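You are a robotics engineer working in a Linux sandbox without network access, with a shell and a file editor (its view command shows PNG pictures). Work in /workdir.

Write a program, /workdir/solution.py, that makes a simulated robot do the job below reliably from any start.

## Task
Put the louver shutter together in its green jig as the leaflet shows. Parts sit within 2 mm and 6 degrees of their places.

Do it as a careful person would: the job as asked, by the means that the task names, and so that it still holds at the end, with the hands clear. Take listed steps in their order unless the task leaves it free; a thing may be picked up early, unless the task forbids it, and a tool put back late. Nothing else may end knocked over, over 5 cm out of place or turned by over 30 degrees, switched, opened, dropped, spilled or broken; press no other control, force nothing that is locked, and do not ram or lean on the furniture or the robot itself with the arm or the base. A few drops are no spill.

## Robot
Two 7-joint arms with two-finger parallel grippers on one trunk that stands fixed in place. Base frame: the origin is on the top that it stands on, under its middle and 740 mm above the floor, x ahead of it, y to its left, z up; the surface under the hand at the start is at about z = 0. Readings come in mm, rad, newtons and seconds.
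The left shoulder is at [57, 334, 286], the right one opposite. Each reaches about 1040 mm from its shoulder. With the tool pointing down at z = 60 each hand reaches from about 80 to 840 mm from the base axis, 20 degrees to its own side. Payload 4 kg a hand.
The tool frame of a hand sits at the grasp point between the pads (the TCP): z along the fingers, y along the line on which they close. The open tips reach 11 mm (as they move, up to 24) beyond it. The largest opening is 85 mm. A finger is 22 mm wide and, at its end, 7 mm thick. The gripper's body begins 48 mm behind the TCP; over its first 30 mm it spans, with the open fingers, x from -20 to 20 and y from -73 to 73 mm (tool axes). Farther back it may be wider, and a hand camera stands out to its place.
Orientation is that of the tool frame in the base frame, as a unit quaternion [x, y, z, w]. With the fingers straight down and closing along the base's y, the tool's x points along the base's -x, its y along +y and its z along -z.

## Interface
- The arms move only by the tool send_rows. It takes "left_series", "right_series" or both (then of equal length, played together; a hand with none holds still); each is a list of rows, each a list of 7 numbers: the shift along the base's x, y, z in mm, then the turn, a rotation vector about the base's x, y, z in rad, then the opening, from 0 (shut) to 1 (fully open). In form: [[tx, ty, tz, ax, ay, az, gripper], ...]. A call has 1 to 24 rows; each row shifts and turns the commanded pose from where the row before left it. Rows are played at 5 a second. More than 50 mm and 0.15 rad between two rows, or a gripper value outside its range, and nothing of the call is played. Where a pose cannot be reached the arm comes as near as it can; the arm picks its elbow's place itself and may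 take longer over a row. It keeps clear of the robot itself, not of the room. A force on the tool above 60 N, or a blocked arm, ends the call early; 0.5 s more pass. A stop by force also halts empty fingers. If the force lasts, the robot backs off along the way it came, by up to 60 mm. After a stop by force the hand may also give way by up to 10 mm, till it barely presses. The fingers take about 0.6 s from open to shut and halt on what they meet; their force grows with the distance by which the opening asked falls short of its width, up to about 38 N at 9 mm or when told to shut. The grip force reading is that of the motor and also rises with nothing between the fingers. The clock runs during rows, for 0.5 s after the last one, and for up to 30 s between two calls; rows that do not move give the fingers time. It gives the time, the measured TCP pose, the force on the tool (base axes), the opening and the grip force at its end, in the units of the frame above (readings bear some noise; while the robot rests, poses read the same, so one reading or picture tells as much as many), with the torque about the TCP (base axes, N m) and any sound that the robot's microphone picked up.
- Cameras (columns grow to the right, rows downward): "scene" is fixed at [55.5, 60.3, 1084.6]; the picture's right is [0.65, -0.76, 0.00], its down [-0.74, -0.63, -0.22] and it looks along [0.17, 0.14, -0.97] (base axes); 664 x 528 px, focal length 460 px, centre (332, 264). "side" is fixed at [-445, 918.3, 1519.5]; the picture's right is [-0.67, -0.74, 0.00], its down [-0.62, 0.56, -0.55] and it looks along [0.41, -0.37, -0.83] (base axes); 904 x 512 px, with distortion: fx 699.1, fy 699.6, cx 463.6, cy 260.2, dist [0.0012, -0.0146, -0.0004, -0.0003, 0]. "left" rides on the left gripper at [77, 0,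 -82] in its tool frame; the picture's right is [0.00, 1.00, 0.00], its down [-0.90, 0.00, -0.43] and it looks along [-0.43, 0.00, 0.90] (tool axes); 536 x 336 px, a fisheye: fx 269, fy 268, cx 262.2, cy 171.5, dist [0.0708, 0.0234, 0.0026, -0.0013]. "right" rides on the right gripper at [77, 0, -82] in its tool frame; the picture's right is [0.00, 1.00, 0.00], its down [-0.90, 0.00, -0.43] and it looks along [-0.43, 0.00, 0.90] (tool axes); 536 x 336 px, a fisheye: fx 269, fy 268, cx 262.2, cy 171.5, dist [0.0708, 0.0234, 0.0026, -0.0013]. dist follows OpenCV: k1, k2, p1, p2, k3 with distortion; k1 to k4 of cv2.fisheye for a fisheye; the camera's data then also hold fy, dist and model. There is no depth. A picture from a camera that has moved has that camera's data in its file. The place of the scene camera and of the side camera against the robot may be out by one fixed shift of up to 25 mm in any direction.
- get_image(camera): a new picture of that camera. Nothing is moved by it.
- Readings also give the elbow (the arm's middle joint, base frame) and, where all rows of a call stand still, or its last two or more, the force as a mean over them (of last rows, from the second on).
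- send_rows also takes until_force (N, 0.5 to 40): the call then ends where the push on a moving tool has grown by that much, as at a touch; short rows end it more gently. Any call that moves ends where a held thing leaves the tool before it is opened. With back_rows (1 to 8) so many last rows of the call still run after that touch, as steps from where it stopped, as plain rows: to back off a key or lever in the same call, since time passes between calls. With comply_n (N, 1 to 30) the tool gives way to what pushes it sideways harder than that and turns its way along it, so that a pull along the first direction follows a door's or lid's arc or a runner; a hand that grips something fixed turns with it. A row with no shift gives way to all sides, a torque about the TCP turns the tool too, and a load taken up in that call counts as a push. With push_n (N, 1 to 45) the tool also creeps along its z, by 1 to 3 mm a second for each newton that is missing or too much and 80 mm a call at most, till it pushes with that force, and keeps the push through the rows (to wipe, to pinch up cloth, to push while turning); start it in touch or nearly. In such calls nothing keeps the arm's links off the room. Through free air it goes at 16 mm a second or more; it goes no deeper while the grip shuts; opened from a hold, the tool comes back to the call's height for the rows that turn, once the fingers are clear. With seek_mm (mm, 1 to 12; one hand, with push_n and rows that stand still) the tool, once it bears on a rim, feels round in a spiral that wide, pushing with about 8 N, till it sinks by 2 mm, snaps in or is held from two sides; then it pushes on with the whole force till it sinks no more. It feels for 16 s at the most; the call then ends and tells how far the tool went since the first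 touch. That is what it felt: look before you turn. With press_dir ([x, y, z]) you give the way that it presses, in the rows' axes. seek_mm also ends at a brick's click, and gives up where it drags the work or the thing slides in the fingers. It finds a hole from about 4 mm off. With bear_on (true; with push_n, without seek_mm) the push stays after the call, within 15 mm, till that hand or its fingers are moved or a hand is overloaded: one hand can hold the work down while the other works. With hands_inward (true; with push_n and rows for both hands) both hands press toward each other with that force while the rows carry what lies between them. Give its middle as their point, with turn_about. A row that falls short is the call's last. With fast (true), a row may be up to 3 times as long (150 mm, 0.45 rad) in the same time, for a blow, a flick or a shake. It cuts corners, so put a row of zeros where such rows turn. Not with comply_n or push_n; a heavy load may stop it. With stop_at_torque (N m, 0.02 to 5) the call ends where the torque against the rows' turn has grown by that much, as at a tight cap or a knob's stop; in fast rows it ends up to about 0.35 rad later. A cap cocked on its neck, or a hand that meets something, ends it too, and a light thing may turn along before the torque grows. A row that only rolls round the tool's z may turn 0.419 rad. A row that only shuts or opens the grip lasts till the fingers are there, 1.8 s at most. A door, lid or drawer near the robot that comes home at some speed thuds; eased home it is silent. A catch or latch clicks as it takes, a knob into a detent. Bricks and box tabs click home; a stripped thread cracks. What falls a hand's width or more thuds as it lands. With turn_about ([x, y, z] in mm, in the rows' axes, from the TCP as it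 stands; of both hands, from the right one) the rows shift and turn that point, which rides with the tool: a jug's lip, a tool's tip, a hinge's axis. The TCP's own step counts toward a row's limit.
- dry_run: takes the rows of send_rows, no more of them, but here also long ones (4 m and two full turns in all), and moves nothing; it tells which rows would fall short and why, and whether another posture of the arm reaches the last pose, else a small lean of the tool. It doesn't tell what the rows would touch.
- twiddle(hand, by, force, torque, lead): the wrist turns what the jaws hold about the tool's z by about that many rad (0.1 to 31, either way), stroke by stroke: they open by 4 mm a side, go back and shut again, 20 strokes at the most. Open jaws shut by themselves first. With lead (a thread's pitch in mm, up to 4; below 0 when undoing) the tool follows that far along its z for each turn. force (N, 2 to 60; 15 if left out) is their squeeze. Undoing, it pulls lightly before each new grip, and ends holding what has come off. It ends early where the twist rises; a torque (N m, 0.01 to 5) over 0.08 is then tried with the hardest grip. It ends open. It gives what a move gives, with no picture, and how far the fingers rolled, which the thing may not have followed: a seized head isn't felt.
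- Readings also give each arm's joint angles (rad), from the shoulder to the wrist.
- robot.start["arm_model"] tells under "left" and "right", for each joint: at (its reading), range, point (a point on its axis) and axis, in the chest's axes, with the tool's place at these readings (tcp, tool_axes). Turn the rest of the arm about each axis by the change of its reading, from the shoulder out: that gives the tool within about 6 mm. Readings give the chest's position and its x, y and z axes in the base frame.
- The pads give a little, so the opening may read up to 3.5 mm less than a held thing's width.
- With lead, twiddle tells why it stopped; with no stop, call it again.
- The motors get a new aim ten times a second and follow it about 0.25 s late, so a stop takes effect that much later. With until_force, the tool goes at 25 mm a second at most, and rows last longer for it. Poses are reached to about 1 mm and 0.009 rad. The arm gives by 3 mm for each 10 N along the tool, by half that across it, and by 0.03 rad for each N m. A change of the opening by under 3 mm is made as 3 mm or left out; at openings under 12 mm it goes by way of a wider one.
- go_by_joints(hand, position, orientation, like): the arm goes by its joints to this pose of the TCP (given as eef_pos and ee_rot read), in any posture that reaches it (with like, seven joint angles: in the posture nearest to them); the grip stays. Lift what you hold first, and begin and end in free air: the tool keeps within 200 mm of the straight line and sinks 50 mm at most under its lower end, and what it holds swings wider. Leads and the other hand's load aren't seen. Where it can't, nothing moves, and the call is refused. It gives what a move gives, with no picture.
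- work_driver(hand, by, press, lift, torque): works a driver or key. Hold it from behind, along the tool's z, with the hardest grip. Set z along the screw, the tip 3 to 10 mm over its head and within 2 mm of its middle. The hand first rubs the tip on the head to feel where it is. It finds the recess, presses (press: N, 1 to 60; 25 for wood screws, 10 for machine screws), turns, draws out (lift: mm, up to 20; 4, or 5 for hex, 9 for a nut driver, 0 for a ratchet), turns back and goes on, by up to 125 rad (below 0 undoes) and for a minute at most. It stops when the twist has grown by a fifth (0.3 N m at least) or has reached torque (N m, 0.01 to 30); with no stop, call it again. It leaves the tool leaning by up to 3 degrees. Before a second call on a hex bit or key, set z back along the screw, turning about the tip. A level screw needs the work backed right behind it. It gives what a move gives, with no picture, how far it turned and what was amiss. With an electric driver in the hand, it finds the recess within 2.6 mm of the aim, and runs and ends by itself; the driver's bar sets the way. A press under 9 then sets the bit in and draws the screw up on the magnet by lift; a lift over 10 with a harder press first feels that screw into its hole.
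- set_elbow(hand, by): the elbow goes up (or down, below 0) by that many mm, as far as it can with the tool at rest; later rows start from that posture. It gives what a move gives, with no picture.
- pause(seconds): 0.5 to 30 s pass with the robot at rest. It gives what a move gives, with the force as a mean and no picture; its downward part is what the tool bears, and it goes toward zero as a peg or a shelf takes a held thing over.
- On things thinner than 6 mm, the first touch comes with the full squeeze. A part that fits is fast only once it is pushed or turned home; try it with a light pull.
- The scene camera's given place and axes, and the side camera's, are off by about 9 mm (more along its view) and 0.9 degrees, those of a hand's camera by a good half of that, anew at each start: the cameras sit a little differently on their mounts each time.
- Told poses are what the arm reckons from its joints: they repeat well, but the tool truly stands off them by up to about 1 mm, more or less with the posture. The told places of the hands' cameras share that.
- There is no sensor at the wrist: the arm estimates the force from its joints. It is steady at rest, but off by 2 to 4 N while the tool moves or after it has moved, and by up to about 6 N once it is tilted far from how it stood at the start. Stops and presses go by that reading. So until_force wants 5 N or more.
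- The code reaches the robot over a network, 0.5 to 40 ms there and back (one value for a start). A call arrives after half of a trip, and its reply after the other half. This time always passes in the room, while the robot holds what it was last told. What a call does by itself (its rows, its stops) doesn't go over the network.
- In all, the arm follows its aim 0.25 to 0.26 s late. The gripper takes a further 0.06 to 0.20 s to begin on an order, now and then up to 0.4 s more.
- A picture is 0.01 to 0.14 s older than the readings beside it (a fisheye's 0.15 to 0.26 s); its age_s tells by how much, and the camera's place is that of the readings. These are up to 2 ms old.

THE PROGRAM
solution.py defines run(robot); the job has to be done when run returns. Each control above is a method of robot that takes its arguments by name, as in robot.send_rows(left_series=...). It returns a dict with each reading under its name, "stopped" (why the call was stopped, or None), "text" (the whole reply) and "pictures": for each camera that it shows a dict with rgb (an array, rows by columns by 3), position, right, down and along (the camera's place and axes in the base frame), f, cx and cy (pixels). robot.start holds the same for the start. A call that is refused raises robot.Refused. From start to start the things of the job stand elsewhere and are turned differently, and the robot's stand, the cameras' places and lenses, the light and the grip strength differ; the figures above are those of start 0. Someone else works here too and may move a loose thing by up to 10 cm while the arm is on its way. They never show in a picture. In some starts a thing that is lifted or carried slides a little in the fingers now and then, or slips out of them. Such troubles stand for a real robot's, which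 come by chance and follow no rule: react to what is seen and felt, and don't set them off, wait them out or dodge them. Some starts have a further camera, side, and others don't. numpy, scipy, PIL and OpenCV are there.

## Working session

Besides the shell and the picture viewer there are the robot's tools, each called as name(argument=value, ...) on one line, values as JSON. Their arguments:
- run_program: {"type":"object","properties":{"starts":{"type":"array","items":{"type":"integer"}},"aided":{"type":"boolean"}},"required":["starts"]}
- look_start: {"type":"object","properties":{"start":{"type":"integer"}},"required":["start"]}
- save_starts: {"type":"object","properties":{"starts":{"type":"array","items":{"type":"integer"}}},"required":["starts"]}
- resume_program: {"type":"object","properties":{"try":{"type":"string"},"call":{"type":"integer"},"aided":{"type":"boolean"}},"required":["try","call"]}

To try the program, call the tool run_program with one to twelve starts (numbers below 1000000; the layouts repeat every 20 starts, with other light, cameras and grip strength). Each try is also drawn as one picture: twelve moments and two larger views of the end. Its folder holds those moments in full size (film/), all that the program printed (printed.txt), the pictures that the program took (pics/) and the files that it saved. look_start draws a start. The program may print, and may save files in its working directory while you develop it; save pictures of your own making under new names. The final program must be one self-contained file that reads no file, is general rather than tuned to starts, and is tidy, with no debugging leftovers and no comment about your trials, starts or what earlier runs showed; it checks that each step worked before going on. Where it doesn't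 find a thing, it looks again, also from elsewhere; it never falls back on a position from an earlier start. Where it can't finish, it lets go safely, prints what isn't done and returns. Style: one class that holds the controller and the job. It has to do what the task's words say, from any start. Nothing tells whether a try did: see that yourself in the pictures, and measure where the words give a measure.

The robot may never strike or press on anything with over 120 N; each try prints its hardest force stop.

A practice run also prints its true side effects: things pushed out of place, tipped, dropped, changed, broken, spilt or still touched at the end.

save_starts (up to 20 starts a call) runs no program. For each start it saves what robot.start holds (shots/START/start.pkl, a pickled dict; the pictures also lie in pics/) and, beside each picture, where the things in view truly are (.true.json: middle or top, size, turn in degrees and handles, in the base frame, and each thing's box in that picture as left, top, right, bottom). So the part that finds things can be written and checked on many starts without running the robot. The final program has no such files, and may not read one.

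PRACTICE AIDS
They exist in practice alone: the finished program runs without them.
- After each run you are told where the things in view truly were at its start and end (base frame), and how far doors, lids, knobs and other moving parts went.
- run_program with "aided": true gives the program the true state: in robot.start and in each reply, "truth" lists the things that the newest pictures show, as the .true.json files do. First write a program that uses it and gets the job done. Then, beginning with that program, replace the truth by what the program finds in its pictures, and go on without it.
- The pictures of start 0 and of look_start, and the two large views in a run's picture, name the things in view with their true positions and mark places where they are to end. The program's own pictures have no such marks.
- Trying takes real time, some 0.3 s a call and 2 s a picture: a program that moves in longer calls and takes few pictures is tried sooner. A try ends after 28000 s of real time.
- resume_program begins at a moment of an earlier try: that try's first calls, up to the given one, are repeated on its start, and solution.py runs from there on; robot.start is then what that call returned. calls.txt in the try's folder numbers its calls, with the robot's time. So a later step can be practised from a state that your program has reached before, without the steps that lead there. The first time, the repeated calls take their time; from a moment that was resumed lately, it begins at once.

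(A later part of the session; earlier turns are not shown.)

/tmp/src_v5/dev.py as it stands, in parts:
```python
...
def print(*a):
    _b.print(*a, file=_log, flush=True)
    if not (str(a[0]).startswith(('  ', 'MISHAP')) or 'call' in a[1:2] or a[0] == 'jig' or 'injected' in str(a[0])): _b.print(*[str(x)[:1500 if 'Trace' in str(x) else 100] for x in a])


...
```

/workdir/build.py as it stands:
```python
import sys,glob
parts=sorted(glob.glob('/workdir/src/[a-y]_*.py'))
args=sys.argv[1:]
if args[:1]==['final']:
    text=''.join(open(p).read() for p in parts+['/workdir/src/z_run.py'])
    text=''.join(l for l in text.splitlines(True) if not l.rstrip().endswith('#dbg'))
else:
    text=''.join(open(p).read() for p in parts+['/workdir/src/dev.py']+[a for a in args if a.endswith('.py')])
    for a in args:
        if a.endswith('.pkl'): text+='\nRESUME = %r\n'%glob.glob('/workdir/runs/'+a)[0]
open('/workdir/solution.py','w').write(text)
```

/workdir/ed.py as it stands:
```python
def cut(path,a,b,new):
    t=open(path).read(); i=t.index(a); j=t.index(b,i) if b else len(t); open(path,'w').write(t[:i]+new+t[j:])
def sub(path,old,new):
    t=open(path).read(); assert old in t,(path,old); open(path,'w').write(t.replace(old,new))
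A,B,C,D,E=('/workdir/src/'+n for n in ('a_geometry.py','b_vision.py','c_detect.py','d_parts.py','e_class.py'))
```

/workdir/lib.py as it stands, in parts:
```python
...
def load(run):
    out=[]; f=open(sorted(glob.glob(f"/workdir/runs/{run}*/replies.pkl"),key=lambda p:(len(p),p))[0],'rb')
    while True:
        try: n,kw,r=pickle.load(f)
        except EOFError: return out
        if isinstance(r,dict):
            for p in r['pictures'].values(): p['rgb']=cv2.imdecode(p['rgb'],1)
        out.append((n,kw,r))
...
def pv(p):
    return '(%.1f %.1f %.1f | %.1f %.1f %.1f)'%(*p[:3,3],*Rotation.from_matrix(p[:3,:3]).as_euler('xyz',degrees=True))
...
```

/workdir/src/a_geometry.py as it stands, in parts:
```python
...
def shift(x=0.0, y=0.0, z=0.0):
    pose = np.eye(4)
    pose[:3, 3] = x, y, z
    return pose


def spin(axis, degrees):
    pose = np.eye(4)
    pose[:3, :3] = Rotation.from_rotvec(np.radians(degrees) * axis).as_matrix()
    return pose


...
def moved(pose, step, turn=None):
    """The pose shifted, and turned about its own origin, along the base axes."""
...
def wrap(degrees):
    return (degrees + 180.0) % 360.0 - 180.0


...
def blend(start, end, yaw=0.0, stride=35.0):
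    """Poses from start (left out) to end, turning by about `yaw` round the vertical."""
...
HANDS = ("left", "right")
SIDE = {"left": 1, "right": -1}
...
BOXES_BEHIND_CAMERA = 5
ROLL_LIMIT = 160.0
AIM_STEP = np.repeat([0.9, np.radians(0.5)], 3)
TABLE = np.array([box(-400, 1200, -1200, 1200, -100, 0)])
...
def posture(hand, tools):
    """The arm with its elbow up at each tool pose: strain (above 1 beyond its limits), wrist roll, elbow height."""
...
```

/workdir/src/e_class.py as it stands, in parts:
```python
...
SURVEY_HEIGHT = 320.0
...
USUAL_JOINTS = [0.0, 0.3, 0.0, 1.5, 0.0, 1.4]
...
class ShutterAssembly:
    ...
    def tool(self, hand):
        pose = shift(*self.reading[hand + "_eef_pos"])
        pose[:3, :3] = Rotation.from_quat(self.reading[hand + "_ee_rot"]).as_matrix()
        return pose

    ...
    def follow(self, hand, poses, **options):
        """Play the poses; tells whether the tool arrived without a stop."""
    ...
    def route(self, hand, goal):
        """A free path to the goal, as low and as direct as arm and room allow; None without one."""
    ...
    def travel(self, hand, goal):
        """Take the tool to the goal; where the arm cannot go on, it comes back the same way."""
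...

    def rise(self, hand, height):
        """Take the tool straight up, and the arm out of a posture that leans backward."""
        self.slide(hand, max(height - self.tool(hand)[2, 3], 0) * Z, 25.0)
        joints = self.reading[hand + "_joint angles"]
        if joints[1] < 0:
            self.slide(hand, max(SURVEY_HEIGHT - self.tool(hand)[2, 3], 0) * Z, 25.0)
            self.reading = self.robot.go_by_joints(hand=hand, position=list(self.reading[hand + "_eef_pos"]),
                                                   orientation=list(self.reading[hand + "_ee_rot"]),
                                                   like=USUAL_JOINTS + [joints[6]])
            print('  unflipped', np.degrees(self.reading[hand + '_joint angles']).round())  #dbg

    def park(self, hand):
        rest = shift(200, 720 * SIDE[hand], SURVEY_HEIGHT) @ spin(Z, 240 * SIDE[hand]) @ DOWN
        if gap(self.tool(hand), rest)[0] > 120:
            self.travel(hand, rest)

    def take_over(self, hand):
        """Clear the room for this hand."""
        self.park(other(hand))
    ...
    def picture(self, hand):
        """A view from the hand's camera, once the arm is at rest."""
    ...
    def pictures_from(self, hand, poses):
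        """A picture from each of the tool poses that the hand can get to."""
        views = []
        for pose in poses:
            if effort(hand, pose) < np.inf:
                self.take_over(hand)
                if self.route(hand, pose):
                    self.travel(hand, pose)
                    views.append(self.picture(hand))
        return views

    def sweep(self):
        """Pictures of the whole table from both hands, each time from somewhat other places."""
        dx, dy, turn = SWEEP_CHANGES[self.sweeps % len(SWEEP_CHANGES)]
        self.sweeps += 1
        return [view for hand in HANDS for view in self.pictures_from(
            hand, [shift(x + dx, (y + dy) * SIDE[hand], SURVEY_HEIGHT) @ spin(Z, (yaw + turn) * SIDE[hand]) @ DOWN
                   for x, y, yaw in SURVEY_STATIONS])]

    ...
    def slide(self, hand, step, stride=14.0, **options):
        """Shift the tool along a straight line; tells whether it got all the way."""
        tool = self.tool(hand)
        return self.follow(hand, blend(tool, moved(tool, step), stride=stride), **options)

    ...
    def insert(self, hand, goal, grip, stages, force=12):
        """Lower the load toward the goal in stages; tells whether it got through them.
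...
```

```bash
cd /workdir; python3 build.py; cp -r src /tmp/src_v6
```

```text
(no output)
```

run_program(starts=[66,67,68,69,70,71,72,73], aided=false)

```text
start 66: the program ran to its end; ended at 865 s after 587 calls; force stops 0; side effects: none; picture: runs/040_start66/film.png
truly, at the start (base frame, mm): hinge stile middle [339.0, 154.0, 14.0], turned -180.0 degrees; plain stile middle [303.0, 237.0, 14.0], turned 179.0 degrees; shutter rail middle [423.0, -413.0, 14.0], turned 1.0 degrees; cover strip middle [271.0, 446.0, 5.0], turned -169.0 degrees; shutter rail middle [501.0, -398.0, 14.0], turned 4.0 degrees; cover strip middle [558.0, 330.0, 5.0], turned -10.0 degrees; corner peg middle [512.0, -50.0, 19.0], turned -48.0 degrees; corner peg middle [484.0, 39.0, 19.0], turned 82.0 degrees; corner peg middle [392.0, -287.0, 19.0], turned 70.0 degrees; corner peg middle [530.0, 40.0, 19.0], turned -82.0 degrees; louver slat middle [302.0, -326.0, 22.0], turned -90.0 degrees; louver slat middle [302.0, -354.0, 22.0], turned -90.0 degrees; louver slat middle [302.0, -382.0, 22.0], turned -90.0 degrees; louver slat middle [302.0, -410.0, 22.0], turned -90.0 degrees; louver slat middle [302.0, -438.0, 22.0], turned -90.0 degrees; louver slat middle [302.0, -466.0, 22.0], turned -90.0 degrees
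truly, at the end (base frame, mm): hinge stile middle [256.0, -80.0, 26.0], turned -90.0 degrees; plain stile middle [416.0, -80.0, 26.0], turned -90.0 degrees; shutter rail middle [337.0, 50.0, 26.0], turned 90.0 degrees; cover strip middle [259.0, -79.0, 45.0], turned 90.0 degrees; shutter rail middle [338.0, -210.0, 26.0], turned 90.0 degrees; cover strip middle [415.0, -81.0, 45.0], turned -90.0 degrees; corner peg middle [415.0, -210.0, 34.0], turned -11.0 degrees; corner peg middle [259.0, 51.0, 34.0], turned 169.0 degrees; corner peg middle [260.0, -209.0, 34.0], turned 102.0 degrees; corner peg middle [415.0, 50.0, 34.0], turned -11.0 degrees; louver slat middle [337.0, 7.0, 28.0], turned -90.0 degrees; louver slat middle [337.0, -22.0, 28.0], turned -90.0 degrees; louver slat middle [338.0, -51.0, 28.0], turned -90.0 degrees; louver slat middle [338.0, -80.0, 28.0], turned -90.0 degrees; louver slat middle [337.0, -109.0, 28.0], turned -90.0 degrees; louver slat middle [338.0, -138.0, 28.0], turned -90.0 degrees
The shutter is together.
calls 587 real 477 cpu 66 robot t 865.1

start 67: the program ran to its end; ended at 949 s after 656 calls; force stops 0; side effects: none; picture: runs/040_start67/film.png
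truly, at the start (base frame, mm): hinge stile middle [240.0, 230.0, 14.0], turned -169.0 degrees; plain stile middle [338.0, 316.0, 14.0], turned 180.0 degrees; shutter rail middle [432.0, -308.0, 14.0], turned 1.0 degrees; cover strip middle [470.0, 389.0, 5.0], turned 6.0 degrees; shutter rail middle [503.0, -351.0, 14.0], turned -1.0 degrees; cover strip middle [439.0, 493.0, 5.0], turned 10.0 degrees; corner peg middle [469.0, 29.0, 19.0], turned -77.0 degrees; corner peg middle [518.0, 109.0, 19.0], turned -77.0 degrees; corner peg middle [453.0, -184.0, 19.0], turned 112.0 degrees; corner peg middle [630.0, -310.0, 19.0], turned 146.0 degrees; louver slat middle [302.0, -226.0, 22.0], turned -90.0 degrees; louver slat middle [302.0, -254.0, 22.0], turned -90.0 degrees; louver slat middle [302.0, -282.0, 22.0], turned -90.0 degrees; louver slat middle [302.0, -310.0, 22.0], turned -90.0 degrees; louver slat middle [302.0, -338.0, 22.0], turned -90.0 degrees; louver slat middle [302.0, -366.0, 22.0], turned -90.0 degrees
truly, at the end (base frame, mm): hinge stile middle [256.0, 21.0, 26.0], turned -90.0 degrees; plain stile middle [415.0, 20.0, 26.0], turned -90.0 degrees; shutter rail middle [337.0, 150.0, 26.0], turned -90.0 degrees; cover strip middle [415.0, 20.0, 45.0], turned -90.0 degrees; shutter rail middle [337.0, -110.0, 26.0], turned 90.0 degrees; cover strip middle [259.0, 20.0, 45.0], turned -90.0 degrees; corner peg middle [259.0, 151.0, 34.0], turned -33.0 degrees; corner peg middle [415.0, 150.0, 34.0], turned -33.0 degrees; corner peg middle [259.0, -109.0, 34.0], turned 55.0 degrees; corner peg middle [416.0, -110.0, 34.0], turned -147.0 degrees; louver slat middle [338.0, 107.0, 28.0], turned -90.0 degrees; louver slat middle [337.0, 78.0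, 28.0], turned -90.0 degrees; louver slat middle [338.0, 49.0, 28.0], turned -90.0 degrees; louver slat middle [337.0, 20.0, 28.0], turned -90.0 degrees; louver slat middle [337.0, -9.0, 28.0], turned -90.0 degrees; louver slat middle [337.0, -38.0, 28.0], turned -90.0 degrees
The shutter is together.
calls 656 real 528 cpu 66 robot t 949.0

start 68: the program ran to its end; ended at 910 s after 628 calls; force stops 0; side effects: none; picture: runs/040_start68/film.png
truly, at the start (base frame, mm): hinge stile middle [362.0, 149.0, 14.0], turned -173.0 degrees; plain stile middle [268.0, 232.0, 14.0], turned 179.0 degrees; shutter rail middle [415.0, -384.0, 14.0], turned -5.0 degrees; cover strip middle [377.0, 290.0, 5.0], turned 0.0 degrees; shutter rail middle [560.0, -411.0, 14.0], turned 169.0 degrees; cover strip middle [301.0, 385.0, 5.0], turned 172.0 degrees; corner peg middle [482.0, 214.0, 19.0], turned -24.0 degrees; corner peg middle [462.0, -91.0, 19.0], turned -33.0 degrees; corner peg middle [210.0, -229.0, 19.0], turned 158.0 degrees; corner peg middle [465.0, -135.0, 19.0], turned -6.0 degrees; louver slat middle [302.0, -326.0, 22.0], turned -90.0 degrees; louver slat middle [302.0, -354.0, 22.0], turned -90.0 degrees; louver slat middle [302.0, -382.0, 22.0], turned -90.0 degrees; louver slat middle [302.0, -410.0, 22.0], turned -90.0 degrees; louver slat middle [302.0, -438.0, 22.0], turned -90.0 degrees; louver slat middle [302.0, -466.0, 22.0], turned -90.0 degrees
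truly, at the end (base frame, mm): hinge stile middle [256.0, -80.0, 26.0], turned -90.0 degrees; plain stile middle [416.0, -80.0, 26.0], turned -90.0 degrees; shutter rail middle [338.0, 50.0, 26.0], turned 90.0 degrees; cover strip middle [415.0, -81.0, 45.0], turned -90.0 degrees; shutter rail middle [337.0, -211.0, 26.0], turned 90.0 degrees; cover strip middle [259.0, -81.0, 45.0], turned 90.0 degrees; corner peg middle [415.0, 50.0, 34.0], turned -12.0 degrees; corner peg middle [259.0, 50.0, 34.0], turned -56.0 degrees; corner peg middle [259.0, -210.0, 34.0], turned 33.0 degrees; corner peg middle [416.0, -211.0, 34.0], turned -57.0 degrees; louver slat middle [338.0, 7.0, 28.0], turned -90.0 degrees; louver slat middle [338.0, -22.0, 28.0], turned -90.0 degrees; louver slat middle [338.0, -51.0, 28.0], turned -90.0 degrees; louver slat middle [338.0, -80.0, 28.0], turned -90.0 degrees; louver slat middle [338.0, -109.0, 28.0], turned -90.0 degrees; louver slat middle [337.0, -138.0, 28.0], turned -90.0 degrees
The shutter is together.
calls 628 real 516 cpu 64 robot t 910.0

start 69: the program ran to its end; ended at 32 s after 12 calls; force stops 0; side effects: none; picture: runs/040_start69/film.png
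truly, at the start (base frame, mm): hinge stile middle [338.0, 385.0, 14.0], turned -178.0 degrees; plain stile middle [366.0, 469.0, 14.0], turned 175.0 degrees; shutter rail middle [430.0, -128.0, 14.0], turned 5.0 degrees; cover strip middle [308.0, 572.0, 5.0], turned 3.0 degrees; shutter rail middle [514.0, -183.0, 14.0], turned 1.0 degrees; cover strip middle [456.0, 641.0, 5.0], turned 5.0 degrees; corner peg middle [512.0, -34.0, 19.0], turned 131.0 degrees; corner peg middle [653.0, -72.0, 19.0], turned -27.0 degrees; corner peg middle [566.0, -178.0, 19.0], turned -16.0 degrees; corner peg middle [195.0, 26.0, 19.0], turned -59.0 degrees; louver slat middle [302.0, -76.0, 22.0], turned -90.0 degrees; louver slat middle [302.0, -104.0, 22.0], turned -90.0 degrees; louver slat middle [302.0, -132.0, 22.0], turned -90.0 degrees; louver slat middle [302.0, -160.0, 22.0], turned -90.0 degrees; louver slat middle [302.0, -188.0, 22.0], turned -90.0 degrees; louver slat middle [302.0, -216.0, 22.0], turned -90.0 degrees
truly, at the end (base frame, mm): hinge stile middle [338.0, 385.0, 14.0], turned -178.0 degrees; plain stile middle [366.0, 469.0, 14.0], turned 175.0 degrees; shutter rail middle [430.0, -128.0, 14.0], turned 5.0 degrees; cover strip middle [308.0, 572.0, 5.0], turned 3.0 degrees; shutter rail middle [514.0, -183.0, 14.0], turned 1.0 degrees; cover strip middle [456.0, 641.0, 5.0], turned 5.0 degrees; corner peg middle [512.0, -34.0, 19.0], turned 131.0 degrees; corner peg middle [653.0, -72.0, 19.0], turned -27.0 degrees; corner peg middle [566.0, -178.0, 19.0], turned -16.0 degrees; corner peg middle [195.0, 26.0, 19.0], turned -59.0 degrees; louver slat middle [302.0, -76.0, 22.0], turned -90.0 degrees; louver slat middle [302.0, -104.0, 22.0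], turned -90.0 degrees; louver slat middle [302.0, -132.0, 22.0], turned -90.0 degrees; louver slat middle [302.0, -160.0, 22.0], turned -90.0 degrees; louver slat middle [302.0, -188.0, 22.0], turned -90.0 degrees; louver slat middle [302.0, -216.0, 22.0], turned -90.0 degrees
Giving up: the left hand did not get through: out of reach.
The hands are not parked: the left hand did not get through: out of reach.
Not done: hinge stile, plain stile, rail 1, rail 2, peg 1, peg 2, peg 3, peg 4, slat 1, slat 2, slat
calls 12 real 8 cpu 1 robot t 32.2

start 70: the program ran to its end; ended at 966 s after 663 calls; force stops 0; side effects: none; picture: runs/040_start70/film.png
truly, at the start (base frame, mm): hinge stile middle [377.0, 255.0, 14.0], turned -180.0 degrees; plain stile middle [404.0, 327.0, 14.0], turned -176.0 degrees; shutter rail middle [414.0, -325.0, 14.0], turned 5.0 degrees; cover strip middle [377.0, 390.0, 5.0], turned 0.0 degrees; shutter rail middle [616.0, -295.0, 14.0], turned 47.0 degrees; cover strip middle [267.0, 510.0, 5.0], turned -10.0 degrees; corner peg middle [344.0, 200.0, 19.0], turned 132.0 degrees; corner peg middle [489.0, 76.0, 19.0], turned -99.0 degrees; corner peg middle [483.0, 103.0, 5.0], turned -91.0 degrees; corner peg middle [511.0, 122.0, 19.0], turned -14.0 degrees; louver slat middle [302.0, -226.0, 22.0], turned -90.0 degrees; louver slat middle [302.0, -254.0, 22.0], turned -90.0 degrees; louver slat middle [302.0, -282.0, 22.0], turned -90.0 degrees; louver slat middle [302.0, -310.0, 22.0], turned -90.0 degrees; louver slat middle [302.0, -338.0, 22.0], turned -90.0 degrees; louver slat middle [302.0, -366.0, 22.0], turned -90.0 degrees
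truly, at the end (base frame, mm): hinge stile middle [256.0, 20.0, 26.0], turned -90.0 degrees; plain stile middle [415.0, 20.0, 26.0], turned -90.0 degrees; shutter rail middle [337.0, 150.0, 26.0], turned 90.0 degrees; cover strip middle [415.0, 20.0, 45.0], turned -90.0 degrees; shutter rail middle [338.0, -110.0, 26.0], turned -90.0 degrees; cover strip middle [259.0, 21.0, 45.0], turned -90.0 degrees; corner peg middle [259.0, 150.0, 34.0], turned 125.0 degrees; corner peg middle [259.0, -110.0, 34.0], turned -124.0 degrees; corner peg middle [415.0, -110.0, 34.0], turned -13.0 degrees; corner peg middle [415.0, 150.0, 34.0], turned 11.0 degrees; louver slat middle [337.0, 107.0, 28.0], turned -90.0 degrees; louver slat middle [337.0, 78.0, 28.0], turned -90.0 degrees; louver slat middle [338.0, 49.0, 28.0], turned -90.0 degrees; louver slat middle [338.0, 20.0, 28.0], turned -90.0 degrees; louver slat middle [338.0, -9.0, 28.0], turned -90.0 degrees; louver slat middle [338.0, -38.0, 28.0], turned -90.0 degrees
hinge stile: the hinge stile is not where it was
The shutter is together.
calls 663 real 527 cpu 71 robot t 966.4

start 71: the program ran to its end; ended at 1073 s after 732 calls; force stops 0; side effects: none; picture: runs/040_start71/film.png
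truly, at the start (base frame, mm): hinge stile middle [247.0, 180.0, 14.0], turned -178.0 degrees; plain stile middle [258.0, 258.0, 14.0], turned -172.0 degrees; shutter rail middle [378.0, -437.0, 14.0], turned 167.0 degrees; cover strip middle [270.0, 338.0, 5.0], turned -179.0 degrees; shutter rail middle [561.0, -377.0, 14.0], turned 41.0 degrees; cover strip middle [372.0, 432.0, 5.0], turned -11.0 degrees; corner peg middle [452.0, -35.0, 19.0], turned 84.0 degrees; corner peg middle [418.0, 27.0, 19.0], turned -56.0 degrees; corner peg middle [446.0, 25.0, 19.0], turned -161.0 degrees; corner peg middle [93.0, -75.0, 19.0], turned -176.0 degrees; louver slat middle [252.0, -276.0, 22.0], turned -90.0 degrees; louver slat middle [252.0, -304.0, 22.0], turned -90.0 degrees; louver slat middle [252.0, -332.0, 22.0], turned -90.0 degrees; louver slat middle [252.0, -360.0, 22.0], turned -90.0 degrees; louver slat middle [252.0, -388.0, 22.0], turned -90.0 degrees; louver slat middle [252.0, -416.0, 22.0], turned -90.0 degrees
truly, at the end (base frame, mm): hinge stile middle [206.0, -30.0, 26.0], turned -90.0 degrees; plain stile middle [365.0, -30.0, 26.0], turned -90.0 degrees; shutter rail middle [288.0, -160.0, 26.0], turned -90.0 degrees; cover strip middle [365.0, -30.0, 45.0], turned 90.0 degrees; shutter rail middle [286.0, 100.0, 26.0], turned 90.0 degrees; cover strip middle [209.0, -31.0, 45.0], turned -90.0 degrees; corner peg middle [209.0, -160.0, 34.0], turned 34.0 degrees; corner peg middle [365.0, 100.0, 34.0], turned -123.0 degrees; corner peg middle [366.0, -160.0, 34.0], turned -168.0 degrees; corner peg middle [209.0, 100.0, 34.0], turned 147.0 degrees; louver slat middle [287.0, 57.0, 28.0], turned -90.0 degrees; louver slat middle [287.0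, 28.0, 28.0], turned -90.0 degrees; louver slat middle [287.0, -1.0, 28.0], turned -90.0 degrees; louver slat middle [288.0, -30.0, 28.0], turned -90.0 degrees; louver slat middle [287.0, -59.0, 28.0], turned -90.0 degrees; louver slat middle [287.0, -88.0, 28.0], turned -90.0 degrees
slat 2: it does not go in
The shutter is together.
calls 732 real 581 cpu 80 robot t 1073.1

start 72: the program ran to its end; ended at 1141 s after 745 calls; force stops 0; side effects: none; picture: runs/040_start72/film.png
truly, at the start (base frame, mm): hinge stile middle [351.0, 442.0, 14.0], turned -177.0 degrees; plain stile middle [344.0, 512.0, 14.0], turned -178.0 degrees; shutter rail middle [431.0, -93.0, 14.0], turned -7.0 degrees; cover strip middle [379.0, 577.0, 5.0], turned 1.0 degrees; shutter rail middle [504.0, -110.0, 14.0], turned 0.0 degrees; cover strip middle [352.0, 672.0, 5.0], turned 165.0 degrees; corner peg middle [469.0, 185.0, 5.0], turned 31.0 degrees; corner peg middle [574.0, -62.0, 19.0], turned 64.0 degrees; corner peg middle [494.0, 299.0, 19.0], turned 81.0 degrees; corner peg middle [512.0, 27.0, 19.0], turned 116.0 degrees; louver slat middle [302.0, -26.0, 22.0], turned -90.0 degrees; louver slat middle [302.0, -54.0, 22.0], turned -90.0 degrees; louver slat middle [302.0, -82.0, 22.0], turned -90.0 degrees; louver slat middle [302.0, -110.0, 22.0], turned -90.0 degrees; louver slat middle [302.0, -138.0, 22.0], turned -90.0 degrees; louver slat middle [302.0, -166.0, 22.0], turned -90.0 degrees
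truly, at the end (base frame, mm): hinge stile middle [256.0, 220.0, 26.0], turned -90.0 degrees; plain stile middle [415.0, 220.0, 26.0], turned -90.0 degrees; shutter rail middle [338.0, 351.0, 26.0], turned 90.0 degrees; cover strip middle [415.0, 220.0, 45.0], turned -90.0 degrees; shutter rail middle [338.0, 90.0, 26.0], turned -90.0 degrees; cover strip middle [259.0, 221.0, 45.0], turned 90.0 degrees; corner peg middle [416.0, 90.0, 34.0], turned 33.0 degrees; corner peg middle [415.0, 350.0, 34.0], turned -124.0 degrees; corner peg middle [259.0, 351.0, 34.0], turned 123.0 degrees; corner peg middle [259.0, 90.0, 34.0], turned 101.0 degrees; louver slat middle [337.0, 307.0, 28.0], turned -90.0 degrees; louver slat middle [338.0, 278.0, 28.0], turned -90.0 degrees; louver slat middle [338.0, 249.0, 28.0], turned -90.0 degrees; louver slat middle [337.0, 220.0, 28.0], turned -90.0 degrees; louver slat middle [338.0, 191.0, 28.0], turned -90.0 degrees; louver slat middle [338.0, 162.0, 28.0], turned -90.0 degrees
peg 4: the peg had to be pushed free
cover 1: the cover slipped out of the hand
The shutter is together.
calls 745 real 602 cpu 88 robot t 1141.3

start 73: the program ran to its end; ended at 924 s after 634 calls; force stops 0; side effects: none; picture: runs/040_start73/film.png
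truly, at the start (base frame, mm): hinge stile middle [435.0, 271.0, 14.0], turned 180.0 degrees; plain stile middle [377.0, 325.0, 14.0], turned -180.0 degrees; shutter rail middle [428.0, -465.0, 14.0], turned 4.0 degrees; cover strip middle [358.0, 399.0, 5.0], turned 5.0 degrees; shutter rail middle [501.0, -300.0, 14.0], turned 5.0 degrees; cover strip middle [283.0, 480.0, 5.0], turned -178.0 degrees; corner peg middle [488.0, 117.0, 19.0], turned -47.0 degrees; corner peg middle [656.0, -258.0, 19.0], turned 135.0 degrees; corner peg middle [378.0, -179.0, 19.0], turned -79.0 degrees; corner peg middle [423.0, -284.0, 19.0], turned 31.0 degrees; louver slat middle [302.0, -226.0, 22.0], turned -90.0 degrees; louver slat middle [302.0, -254.0, 22.0], turned -90.0 degrees; louver slat middle [302.0, -282.0, 22.0], turned -90.0 degrees; louver slat middle [302.0, -310.0, 22.0], turned -90.0 degrees; louver slat middle [302.0, -338.0, 22.0], turned -90.0 degrees; louver slat middle [302.0, -366.0, 22.0], turned -90.0 degrees
truly, at the end (base frame, mm): hinge stile middle [256.0, 20.0, 26.0], turned -90.0 degrees; plain stile middle [415.0, 20.0, 26.0], turned -90.0 degrees; shutter rail middle [337.0, -110.0, 26.0], turned 90.0 degrees; cover strip middle [415.0, 20.0, 45.0], turned -90.0 degrees; shutter rail middle [336.0, 150.0, 26.0], turned 90.0 degrees; cover strip middle [260.0, 20.0, 45.0], turned 90.0 degrees; corner peg middle [259.0, 151.0, 34.0], turned -32.0 degrees; corner peg middle [415.0, -110.0, 34.0], turned -79.0 degrees; corner peg middle [259.0, -110.0, 34.0], turned -146.0 degrees; corner peg middle [415.0, 150.0, 34.0], turned 147.0 degrees; louver slat middle [337.0, 107.0, 28.0], turned -90.0 degrees; louver slat middle [337.0, 78.0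, 28.0], turned -90.0 degrees; louver slat middle [337.0, 49.0, 28.0], turned -90.0 degrees; louver slat middle [337.0, 20.0, 28.0], turned -90.0 degrees; louver slat middle [338.0, -9.0, 28.0], turned -90.0 degrees; louver slat middle [338.0, -38.0, 28.0], turned -90.0 degrees
plain stile: the plain stile is not where it was
The shutter is together.
calls 634 real 505 cpu 67 robot t 923.6
```

```bash
cd /workdir; cat runs/040_start69/log.txt | cut -c1-200; python3 - <<'EOF'
from lib import *
log=load('040_start69')
for i,(n,kw,r) in enumerate(log):
    if n in('get_image','pause'): continue
    k={a:(len(b) if 'series' in a else b) for a,b in kw.items()}
    h='left'
    p=shift(*r[h+'_eef_pos']); p[:3,:3]=Rotation.from_quat(r[h+'_ee_rot']).as_matrix()
    a=posture(h,p)
    print(i,n,k,pv(p),np.degrees(r[h+'_joint angles']).round(),r[h+'_elbow'],a.strain.round(2),a.roll.round(),a.elbow.round())
print([ (np.degrees(j['range']).round()) for j in log[0][2]['arm_model']['left']['joints']] if 'joints' in log[0][2]['arm_model']['left'] else log[0][2]['arm_model']['left'])
for i in range(len(log)):
    t=log[i][2].get('text','')
    if 'short' in t or 'reach' in t: print(i,t[:400])
EOF
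```

```text
  unflipped [-61.  11. -63.  98.  10.  77. 176.]
Giving up: the left hand did not get through: out of reach.
The hands are not parked: the left hand did not get through: out of reach.
Not done: hinge stile, plain stile, rail 1, rail 2, peg 1, peg 2, peg 3, peg 4, slat 1, slat 2, slat 3, slat 4, slat 5, slat 6, slat 7, cover 1, cover 2
calls 12 real 8 cpu 1 robot t 32.2
0 start {} (395.0 373.4 294.3 | 180.0 0.0 -179.9) [114. -49.  68. 105.  45.  96. 131.] [193.9, 613.0, 567.0] [1.24] [-173.] [705.]
1 send_rows {'left_series': 2} (395.4 373.7 320.1 | -179.9 0.1 -179.9) [113. -47.  67. 101.  43.  99. 132.] [189.0, 606.0, 576.1] [1.3] [-173.] [706.]
2 send_rows {'left_series': 1} (395.5 373.5 319.9 | 180.0 0.0 -179.9) [114. -47.  67. 101.  43.  99. 132.] [190.1, 606.0, 576.1] [1.3] [-173.] [705.]
3 go_by_joints {'hand': 'left', 'position': [395.5, 373.5, 319.9], 'orientation': [-0.001, 1.0, 0.0, 0.0], 'like': [0.0, 0.3, 0.0, 1.5, 0.0, 1.4, 2.311]} (395.3 373.8 319.8 | 179.8 0.1 -179.9) [-61.  11. -63.  98.  10.  77. 176.] [89.2, 400.1, 699.9] [1.31] [-173.] [706.]
4 send_rows {'right_series': 3} (395.4 373.7 319.9 | 179.8 0.1 -179.9) [-61.  11. -63.  98.  10.  77. 176.] [89.2, 400.1, 699.9] [1.31] [-173.] [706.]
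5 send_rows {'right_series': 24} (395.4 373.7 319.9 | 179.8 0.1 -179.9) [-61.  11. -63.  98.  10.  77. 176.] [89.2, 400.1, 699.9] [1.31] [-173.] [706.]
6 send_rows {'right_series': 15} (395.5 373.5 319.9 | 179.8 0.1 -179.9) [-61.  11. -63.  98.  10.  77. 176.] [89.2, 400.1, 699.9] [1.3] [-173.] [706.]
7 send_rows {'left_series': 17} (451.2 215.7 319.6 | -179.8 -0.1 106.5) [ -23.   63. -119.   87.   61.  117.  175.] [399.1, 487.1, 480.0] [0.67] [-123.] [694.]
8 send_rows {'left_series': 12} (395.9 374.0 319.9 | 179.7 0.2 179.9) [ -62.   47. -110.   98.   45.   99.  132.] [190.8, 605.0, 575.9] [1.31] [-173.] [706.]
9 send_rows {'left_series': 1} (396.1 373.8 320.0 | 179.5 0.2 179.8) [ -62.   47. -110.   98.   45.   99.  132.] [192.1, 605.1, 575.9] [1.31] [-173.] [706.]
10 send_rows {'right_series': 1} (396.1 373.8 319.9 | 179.5 0.2 179.8) [ -62.   47. -110.   98.   45.   99.  132.] [192.1, 605.1, 575.9] [1.31] [-173.] [706.]
11 send_rows {'left_series': 22} (358.4 471.7 319.2 | 179.7 0.2 135.2) [ -69.   63. -128.  100.   53.  118.  175.] [181.0, 684.0, 477.9] [1.39] [-110.] [706.]
12 send_rows {'left_series': 8} (395.7 373.6 320.2 | 179.5 0.1 179.7) [ -61.   48. -111.   98.   45.  100.  131.] [197.0, 608.0, 570.9] [1.31] [-173.] [706.]
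{'at': [1.98409, -0.85259, 1.19189, 1.82841, 0.78051, 1.6722, 2.28341], 'range': [[-3.05433, 3.05433], [-2.19911, 2.19911], [-3.05433, 3.05433], [0.03491, 2.53073], [-3.05433, 3.05433], [-2.04204, 2.04204], [-3.05433, 3.05433]], 'point': [[60.0, 330.0, -128.3], [64.9, 327.8, 0.0], [134.4, 470.4, 138.5], [194.3, 612.8, 281.4], [326.3, 453.4, 307.0], [395.1, 373.7, 317.8], [395.1, 373.5, 150.4]], 'axis': [[0.0, 0.0, -1.0], [0.9158, -0.4016, 0.0], [0.3024, 0.6896, 0.658], [0.5843, 0.4112, -0.6996], [0.6512, -0.7521, 0.1018], [0.756, 0.6546, 0.0005], [0.0007, 0.0, -1.0]], 'slides': [False, False, False, False, False, False, False], 'tcp': [395.2, 373.5, 8.3], 'tool_axes': [[-1.0, -0.0011, -0.0007], [-0.0011, 1.0, 0.0], [0.0007, 0.0, -1.0]]}
7 t: 23.5
left_eef_pos: [451.2, 215.7, 319.6]
left_ee_rot: [0.598, 0.801, -0.001, -0.002]
left_ft_force: [0.0, 2.3, -0.4]
left_torque: [-0.48, 0.03, -0.07]
left_width: 85.2
left_grip_force: 0.1
left_joint angles: [-0.394, 1.105, -2.079, 1.513, 1.072, 2.049, 3.058]
left_elbow: [399.1, 487.1, 480.0]
left hand out of reach, approached as far as the arm can: row 12 (row 12: joint 6, 7 at its end (1 is a
11 t: 30.1
left_eef_pos: [358.4, 471.7, 319.2]
left_ee_rot: [0.381, 0.925, 0.002, 0.003]
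left_ft_force: [-0.8, 1.0, -0.4]
left_torque: [-0.1, -0.2, -0.05]
left_width: 85.2
left_grip_force: 0.1
left_joint angles: [-1.199, 1.108, -2.231, 1.742, 0.932, 2.051, 3.058]
left_elbow: [181.0, 684.0, 477.9]
left hand out of reach, approached as far as the arm can: row 8 (row 8: joint 6, 7 at its end (1 is at th
```

```bash
cd /workdir; cat > /tmp/st.py <<'EOF'
import sys; sys.path.insert(0,'/workdir')
from lib import *
rows=[]
for f in sorted(glob.glob('shots/*/start.pkl'),key=lambda f:int(f.split('/')[1])):
    r=pickle.load(open(f,'rb')); n=int(f.split('/')[1])
    for h in HANDS:
        p=shift(*r[h+'_eef_pos']); p[:3,:3]=Rotation.from_quat(r[h+'_ee_rot']).as_matrix()
        q=moved(p,(320-p[2,3])*Z); a=posture(h,q); j=np.degrees(r[h+'_joint angles'])
        odd=j[1]<0 or abs(a.roll[0]-j[6])>25 or abs(a.roll[0])>155 or a.strain[0]>1
        rows.append([*p[:3,3]*[1,SIDE[h],1],odd])
        if odd: print(n,h[0],p[:3,3].round(),j.round(),'roll',a.roll.round(),'strain',a.strain.round(2),'elbow',round(r[h+'_elbow'][2]),posture(h,p).elbow.round())
rows=np.array(rows); print(rows.min(0),rows.max(0),rows[:,3].mean())
EOF
python3 /tmp/st.py
```

```text
0 r [377.   7. 257.] [ 46.  23.  -1.  86.   0.  70. 133.] roll [-133.] strain [0.2] elbow 673 [673.]
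1 l [458. 348. 310.] [124. -45.  80.  93.  44.  95. 136.] roll [-177.] strain [0.77] elbow 588 [697.]
1 r [374. -37. 299.] [ 38.  18.  -6.  87.   2.  76. 135.] roll [-137.] strain [0.49] elbow 687 [688.]
2 r [ 427. -169.  318.] [-10.  18. -45.  89.  13.  79. 143.] roll [-156.] strain [0.74] elbow 687 [696.]
3 l [496. 220. 250.] [-11.  27. -37.  89.  17.  70. 151.] roll [166.] strain [0.3] elbow 663 [676.]
3 r [ 488. -241.  293.] [-27.  30. -63.  85.  27.  81. 143.] roll [-168.] strain [0.43] elbow 651 [685.]
4 l [404. 221. 323.] [-39.  26. -83.  94.  26.  83. 133.] roll [162.] strain [1.1] elbow 666 [703.]
4 r [ 447. -109.  254.] [  9.  24. -31.  89.  13.  70. 138.] roll [-150.] strain [0.34] elbow 670 [678.]
5 l [519. 413. 314.] [  24.   28.   56.   79.  -23.   85. -149.] roll [-170.] strain [0.16] elbow 655 [677.]
5 r [456. -62. 261.] [ 20.  27. -22.  82.  10.  73. 137.] roll [-146.] strain [0.05] elbow 662 [667.]
6 r [ 413. -202.  337.] [-31.  22. -72.  89.  21.  84. 138.] roll [-160.] strain [0.96] elbow 678 [702.]
7 r [ 456. -294.  255.] [-44.  42. -87.  97.  43.  83. 131.] roll [-175.] strain [0.77] elbow 601 [692.]
8 r [ 514. -264.  260.] [-25.  32. -54.  85.  27.  76. 148.] roll [-172.] strain [0.22] elbow 644 [674.]
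9 l [445. 434. 241.] [  27.   22.   58.  102.  -20.   67. -143.] roll [-165.] strain [0.77] elbow 673 [691.]
9 r [376.   4. 243.] [ 44.  24.  -3.  89.   1.  68. 132.] roll [-133.] strain [0.22] elbow 671 [672.]
10 l [479. 257. 267.] [-32.  32. -67.  91.  30.  77. 141.] roll [170.] strain [0.53] elbow 644 [686.]
10 r [449. -98. 293.] [ 10.  24. -31.  83.  12.  77. 138.] roll [-149.] strain [0.27] elbow 672 [680.]
11 r [ 471. -367.  307.] [  44.   26.   74.   91.  -25.   82. -148.] roll [175.] strain [0.64] elbow 662 [693.]
12 l [397. 485. 317.] [  -0.    9.   29.   96.   -5.   76. -150.] roll [-155.] strain [1.01] elbow 701 [702.]
12 r [376.   1. 291.] [ 44.  21.  -3.  83.   1.  76. 133.] roll [-134.] strain [0.23] elbow 677 [678.]
13 r [ 428. -169.  316.] [-10.  18. -45.  89.  13.  78. 143.] roll [-156.] strain [0.74] elbow 687 [696.]
14 l [461. 289. 300.] [-41.  30. -73.  91.  29.  81. 145.] roll [174.] strain [0.73] elbow 654 [695.]
14 r [ 504. -202.  291.] [-17.  32. -55.  81.  26.  81. 142.] roll [-164.] strain [0.19] elbow 647 [676.]
15 r [ 460. -289.  280.] [-43.  40. -86.  93.  40.  85. 134.] roll [-174.] strain [0.74] elbow 613 [694.]
16 r [ 509. -192.  248.] [-12.  32. -48.  85.  25.  74. 142.] roll [-163.] strain [0.13] elbow 643 [669.]
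17 r [ 431. -162.  347.] [ -8.  18. -45.  83.  13.  84. 143.] roll [-156.] strain [0.69] elbow 687 [696.]
18 l [431. 161. 248.] [ -5.  22. -40.  97.  15.  67. 141.] roll [156.] strain [0.68] elbow 679 [689.]
18 r [ 459. -293.  326.] [-44.  34. -84.  87.  34.  89. 141.] roll [-175.] strain [0.75] elbow 638 [697.]
19 l [498. 217. 276.] [-15.  28. -46.  85.  20.  76. 147.] roll [165.] strain [0.28] elbow 660 [678.]
19 r [ 490. -235.  268.] [-25.  32. -61.  88.  28.  77. 142.] roll [-168.] strain [0.4] elbow 647 [682.]
20 l [480. 524. 288.] [   2.   25.   41.   83.  -16.   78. -140.] roll [-155.] strain [0.19] elbow 666 [676.]
20 r [371.  63. 303.] [ 53.  27.   3.  72.  -1.  81. 130.] roll [-128.] strain [0.] elbow 661 [661.]
21 l [494. 466. 323.] [  19.   27.   59.   80.  -23.   86. -141.] roll [-163.] strain [0.26] elbow 659 [681.]
21 r [373. -50. 288.] [ 34.  17. -10.  90.   3.  73. 135.] roll [-138.] strain [0.58] elbow 689 [690.]
22 l [489. 236. 244.] [-12.  25. -36.  91.  16.  69. 153.] roll [168.] strain [0.39] elbow 667 [678.]
22 r [ 434. -152.  286.] [ -3.  20. -39.  91.  13.  74. 142.] roll [-154.] strain [0.63] elbow 682 [691.]
23 r [ 428. -167.  284.] [-10.  20. -46.  93.  15.  73. 142.] roll [-156.] strain [0.74] elbow 683 [694.]
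24 l [509. 365. 247.] [  37.   35.   69.   91.  -33.   77. -144.] roll [-175.] strain [0.3] elbow 629 [675.]
24 r [372. -57. 320.] [ 32.  15. -12.  87.   3.  79. 136.] roll [-139.] strain [0.61] elbow 692 [693.]
25 l [365. 280. 332.] [116. -32.  71. 103.  30.  88. 131.] roll [171.] strain [1.57] elbow 648 [707.]
25 r [374. -40. 282.] [ 38.  18.  -6.  90.   2.  72. 136.] roll [-137.] strain [0.51] elbow 686 [687.]
26 r [ 482. -253.  281.] [-32.  33. -69.  88.  31.  80. 140.] roll [-170.] strain [0.5] elbow 641 [687.]
27 r [ 460. -290.  348.] [-42.  31. -80.  83.  30.  91. 144.] roll [-174.] strain [0.74] elbow 651 [697.]
28 r [ 446. -310.  286.] [-48.  40. -90.  95.  40.  86. 135.] roll [-177.] strain [0.87] elbow 612 [697.]
29 l [491. 357. 247.] [  38.   30.   65.   95.  -28.   73. -148.] roll [-176.] strain [0.47] elbow 649 [682.]
29 r [375. -28. 292.] [ 39.  19.  -6.  87.   2.  74. 134.] roll [-136.] strain [0.43] elbow 685 [685.]
30 l [481. 254. 313.] [-23.  23. -49.  84.  18.  80. 153.] roll [170.] strain [0.5] elbow 674 [689.]
30 r [ 444. -121.  272.] [  4.  23. -36.  89.  14.  72. 139.] roll [-151.] strain [0.43] elbow 674 [683.]
31 r [ 473. -267.  260.] [-36.  36. -74.  93.  35.  78. 138.] roll [-171.] strain [0.59] elbow 630 [687.]
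32 l [460. 499. 343.] [   1.   18.   35.   81.  -10.   85. -147.] roll [-157.] strain [0.44] elbow 684 [689.]
32 r [375.  35. 318.] [ 53.  24.   6.  74.  -3.  82. 133.] roll [-131.] strain [0.01] elbow 670 [671.]
33 r [ 508. -284.  244.] [-30.  34. -58.  89.  29.  74. 148.] roll [-174.] strain [0.3] elbow 639 [675.]
34 l [532. 327. 273.] [  34.   31.   56.   84.  -25.   79. -157.] roll [180.] strain [0.1] elbow 645 [671.]
34 r [ 440. -135.  340.] [ -1.  20. -41.  81.  13.  84. 140.] roll [-153.] strain [0.51] elbow 682 [691.]
35 r [ 476. -263.  303.] [-36.  36. -79.  87.  35.  86. 137.] roll [-171.] strain [0.56] elbow 630 [690.]
36 l [418. 191. 347.] [  2.  12. -24.  87.   5.  82. 154.] roll [159.] strain [0.89] elbow 699 [700.]
36 r [ 443. -126.  258.] [  3.  24. -37.  91.  15.  70. 138.] roll [-152.] strain [0.46] elbow 672 [683.]
37 l [422. 181. 321.] [ -2.  14. -31.  90.   7.  78. 151.] roll [158.] strain [0.83] elbow 695 [698.]
37 r [ 414. -202.  298.] [-25.  19. -61.  95.  17.  75. 142.] roll [-160.] strain [0.97] elbow 684 [700.]
38 r [ 489. -238.  247.] [-27.  34. -63.  91.  32.  74. 139.] roll [-168.] strain [0.41] elbow 637 [680.]
39 r [ 413. -202.  334.] [-31.  22. -72.  90.  21.  83. 138.] roll [-160.] strain [0.96] elbow 678 [701.]
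40 r [376.  20. 284.] [ 47.  23.  -2.  81.   1.  75. 131.] roll [-132.] strain [0.11] elbow 672 [672.]
41 l [452. 363. 324.] [  43.   18.   65.   92.  -16.   81. -157.] roll [-175.] strain [0.82] elbow 685 [698.]
41 r [457. -53. 276.] [ 28.  26. -11.  79.   5.  75. 141.] roll [-145.] strain [0.] elbow 665 [666.]
42 r [ 434. -154.  278.] [ -4.  21. -40.  92.  14.  72. 141.] roll [-155.] strain [0.63] elbow 681 [690.]
43 r [ 427. -170.  268.] [-10.  21. -47.  96.  16.  70. 140.] roll [-156.] strain [0.74] elbow 680 [693.]
44 l [395. 236. 347.] [131. -34.  77.  95.  33.  92. 125.] roll [164.] strain [1.22] elbow 640 [705.]
44 r [ 446. -112.  280.] [  8.  23. -31.  86.  12.  74. 139.] roll [-151.] strain [0.36] elbow 675 [682.]
45 l [557. 420. 248.] [  21.   37.   56.   80.  -30.   79. -145.] roll [-170.] strain [0.] elbow 620 [653.]
45 r [455. -70. 250.] [ 18.  27. -23.  85.  11.  71. 137.] roll [-147.] strain [0.1] elbow 662 [668.]
46 r [ 462. -285.  292.] [-42.  38. -85.  91.  38.  86. 136.] roll [-174.] strain [0.71] elbow 621 [694.]
47 r [ 461. -289.  302.] [-43.  37. -85.  90.  37.  87. 137.] roll [-174.] strain [0.72] elbow 625 [695.]
48 r [ 505. -306.  272.] [-34.  32. -60.  87.  28.  78. 151.] roll [-177.] strain [0.35] elbow 645 [680.]
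49 l [424. 340. 308.] [-58.  31. -87.  96.  31.  83. 147.] roll [-178.] strain [1.08] elbow 651 [702.]
49 r [375. -31. 303.] [ 39.  18.  -6.  86.   2.  76. 135.] roll [-136.] strain [0.45] elbow 686 [687.]
50 l [490. 325. 246.] [  47.   36.   77.   96.  -35.   78. -145.] roll [179.] strain [0.48] elbow 625 [682.]
50 r [451. -90. 258.] [ 12.  26. -30.  86.  13.  72. 137.] roll [-149.] strain [0.23] elbow 666 [674.]
51 r [ 547. -370.  250.] [  26.   33.   52.   83.  -26.   77. -153.] roll [175.] strain [0.] elbow 636 [661.]
52 r [376. -17. 342.] [ 44.  18.  -1.  78.   0.  84. 135.] roll [-135.] strain [0.35] elbow 685 [685.]
53 r [ 424. -179.  311.] [-12.  17. -46.  91.  13.  77. 144.] roll [-157.] strain [0.81] elbow 689 [697.]
54 l [418. 192. 261.] [ -6.  16. -35. 100.  10.  67. 149.] roll [159.] strain [0.9] elbow 691 [696.]
54 r [ 507. -196.  246.] [-14.  33. -50.  86.  26.  73. 141.] roll [-163.] strain [0.16] elbow 642 [670.]
55 r [ 496. -323.  272.] [-42.  38. -75.  88.  37.  82. 144.] roll [-179.] strain [0.43] elbow 619 [683.]
56 l [403. 223. 348.] [-40.  24. -83.  90.  24.  87. 137.] roll [163.] strain [1.12] elbow 674 [704.]
56 r [ 434. -151.  336.] [ -4.  19. -42.  83.  13.  83. 142.] roll [-154.] strain [0.62] elbow 685 [694.]
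57 l [490. 235. 290.] [-29.  36. -72.  85.  34.  84. 136.] roll [168.] strain [0.39] elbow 630 [684.]
57 r [ 432. -157.  290.] [ -7.  20. -44.  91.  14.  75. 141.] roll [-155.] strain [0.66] elbow 682 [692.]
58 r [ 448. -307.  298.] [-48.  39. -89.  93.  39.  87. 136.] roll [-177.] strain [0.86] elbow 619 [698.]
59 l [423. 180. 320.] [  2.  14. -26.  90.   6.  78. 152.] roll [158.] strain [0.82] elbow 696 [698.]
59 r [ 500. -214.  269.] [-19.  32. -56.  85.  27.  77. 142.] roll [-165.] strain [0.26] elbow 646 [677.]
[365.1 -63.1 241.4   0. ] [557.  629.5 348.3   1. ] 0.75
```

```bash
cd /workdir; python3 - <<'EOF'
from ed import *
cut(E,'    def rise(self, hand, height):','    def park(self, hand):','''    def rise(self, hand, height):
        """Take the tool straight up, and the arm out of a posture that leans backward or winds the wrist too far."""
        self.slide(hand, max(height - self.tool(hand)[2, 3], 0) * Z, 25.0)
        joints = np.degrees(self.reading[hand + "_joint angles"])
        wrist, backward = SIDE[hand] * joints[6], joints[1] < 0
        roll = wrist + wrap(posture(hand, self.tool(hand)).roll[0] - wrist)
        eased = np.clip(roll, -EASY_ROLL, EASY_ROLL)
        if backward or abs(roll) > ROLL_LIMIT + 8:
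            self.slide(hand, max(SURVEY_HEIGHT - self.tool(hand)[2, 3], 0) * Z, 25.0)
            self.follow(hand, blend(self.tool(hand), self.tool(hand) @ spin(Z, eased - roll)))
            print('  unwound', round(roll), np.degrees(self.reading[hand + '_joint angles']).round())  #dbg
        if backward:
            self.reading = self.robot.go_by_joints(hand=hand, position=list(self.reading[hand + "_eef_pos"]),
                                                   orientation=list(self.reading[hand + "_ee_rot"]),
                                                   like=USUAL_JOINTS + [float(np.radians(SIDE[hand] * eased))])
            print('  unflipped', np.degrees(self.reading[hand + '_joint angles']).round())  #dbg

''')
sub(A,'ROLL_LIMIT = 160.0\n','EASY_ROLL, ROLL_LIMIT = 130.0, 160.0\n')
sub(E,'''                if self.route(hand, pose):
                    self.travel(hand, pose)
                    views.append(self.picture(hand))
''','''                try:
                    self.travel(hand, pose)
                    views.append(self.picture(hand))
                except RuntimeError as trouble:
                    print(f"One look less: {trouble}")
                    self.rise(hand, 100)
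''')
EOF
cat > exp/surv.py <<'EOF'

def experiment(job):
    for hand in HANDS:
        job.rise(hand, SURVEY_HEIGHT)
    n = len(job.sweep())
    for hand in HANDS:
        job.park(hand)
    print('views', n, [np.degrees(job.reading[h + '_joint angles']).round().astype(int).tolist() for h in HANDS])
EOF
python3 build.py exp/surv.py
```

```text
(no output)
```

save_starts(starts=[1000,1001,1002,1003,1004,1005,1006,1007,1008,1009,1010,1011,1012,1013,1014,1015,1016,1017,1018,1019])

```text
shots/1000: start.pkl, pics/000_scene.true.json, pics/000_right.true.json, pics/000_left.true.json, pics/000_side.true.json
shots/1001: start.pkl, pics/000_scene.true.json, pics/000_right.true.json, pics/000_left.true.json, pics/000_side.true.json
shots/1002: start.pkl, pics/000_scene.true.json, pics/000_right.true.json, pics/000_left.true.json, pics/000_side.true.json
shots/1003: start.pkl, pics/000_scene.true.json, pics/000_right.true.json, pics/000_left.true.json, pics/000_side.true.json
shots/1004: start.pkl, pics/000_scene.true.json, pics/000_right.true.json, pics/000_left.true.json, pics/000_side.true.json
shots/1005: start.pkl, pics/000_scene.true.json, pics/000_right.true.json, pics/000_left.true.json, pics/000_side.true.json
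shots/1006: start.pkl, pics/000_scene.true.json, pics/000_right.true.json, pics/000_left.true.json, pics/000_side.true.json
shots/1007: start.pkl, pics/000_scene.true.json, pics/000_right.true.json, pics/000_left.true.json, pics/000_side.true.json
shots/1008: start.pkl, pics/000_scene.true.json, pics/000_right.true.json, pics/000_left.true.json, pics/000_side.true.json
shots/1009: start.pkl, pics/000_scene.true.json, pics/000_right.true.json, pics/000_left.true.json, pics/000_side.true.json
shots/1010: start.pkl, pics/000_scene.true.json, pics/000_right.true.json, pics/000_left.true.json, pics/000_side.true.json
shots/1011: start.pkl, pics/000_scene.true.json, pics/000_right.true.json, pics/000_left.true.json, pics/000_side.true.json
shots/1012: start.pkl, pics/000_scene.true.json, pics/000_right.true.json, pics/000_left.true.json, pics/000_side.true.json
shots/1013: start.pkl, pics/000_scene.true.json, pics/000_right.true.json, pics/000_left.true.json, pics/000_side.true.json
shots/1014: start.pkl, pics/000_scene.true.json, pics/000_right.true.json, pics/000_left.true.json, pics/000_side.true.json
shots/1015: start.pkl, pics/000_scene.true.json, pics/000_right.true.json, pics/000_left.true.json, pics/000_side.true.json
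shots/1016: start.pkl, pics/000_scene.true.json, pics/000_right.true.json, pics/000_left.true.json, pics/000_side.true.json
shots/1017: start.pkl, pics/000_scene.true.json, pics/000_right.true.json, pics/000_left.true.json, pics/000_side.true.json
shots/1018: start.pkl, pics/000_scene.true.json, pics/000_right.true.json, pics/000_left.true.json, pics/000_side.true.json
shots/1019: start.pkl, pics/000_scene.true.json, pics/000_right.true.json, pics/000_left.true.json, pics/000_side.true.json
```

```bash
cd /workdir; sed -i 's/odd=.*/w=SIDE[h]*j[6]; roll=w+wrap(a.roll[0]-w); odd=j[1]<0 or abs(roll)>179 or a.strain[0]>1.1 or abs(j[0])>60 or j[3]<30/' /tmp/st.py; python3 /tmp/st.py
```

```text
1 l [458. 348. 310.] [124. -45.  80.  93.  44.  95. 136.] roll [-177.] strain [0.77] elbow 588 [697.]
4 l [404. 221. 323.] [-39.  26. -83.  94.  26.  83. 133.] roll [162.] strain [1.1] elbow 666 [703.]
25 l [365. 280. 332.] [116. -32.  71. 103.  30.  88. 131.] roll [171.] strain [1.57] elbow 648 [707.]
34 l [532. 327. 273.] [  34.   31.   56.   84.  -25.   79. -157.] roll [180.] strain [0.1] elbow 645 [671.]
44 l [395. 236. 347.] [131. -34.  77.  95.  33.  92. 125.] roll [164.] strain [1.22] elbow 640 [705.]
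49 l [424. 340. 308.] [-58.  31. -87.  96.  31.  83. 147.] roll [-178.] strain [1.08] elbow 651 [702.]
50 l [490. 325. 246.] [  47.   36.   77.   96.  -35.   78. -145.] roll [179.] strain [0.48] elbow 625 [682.]
56 l [403. 223. 348.] [-40.  24. -83.  90.  24.  87. 137.] roll [163.] strain [1.12] elbow 674 [704.]
1015 r [ 381. -259.  342.] [122. -31.  76.  99.  30.  89. 131.] roll [-167.] strain [1.39] elbow 651 [706.]
1017 r [ 402. -222.  350.] [-37.  19. -74.  90.  18.  85. 143.] roll [-163.] strain [1.12] elbow 686 [704.]
[365.1 -63.1 241.4   0. ] [557.  629.5 351.6   1. ] 0.0625
```

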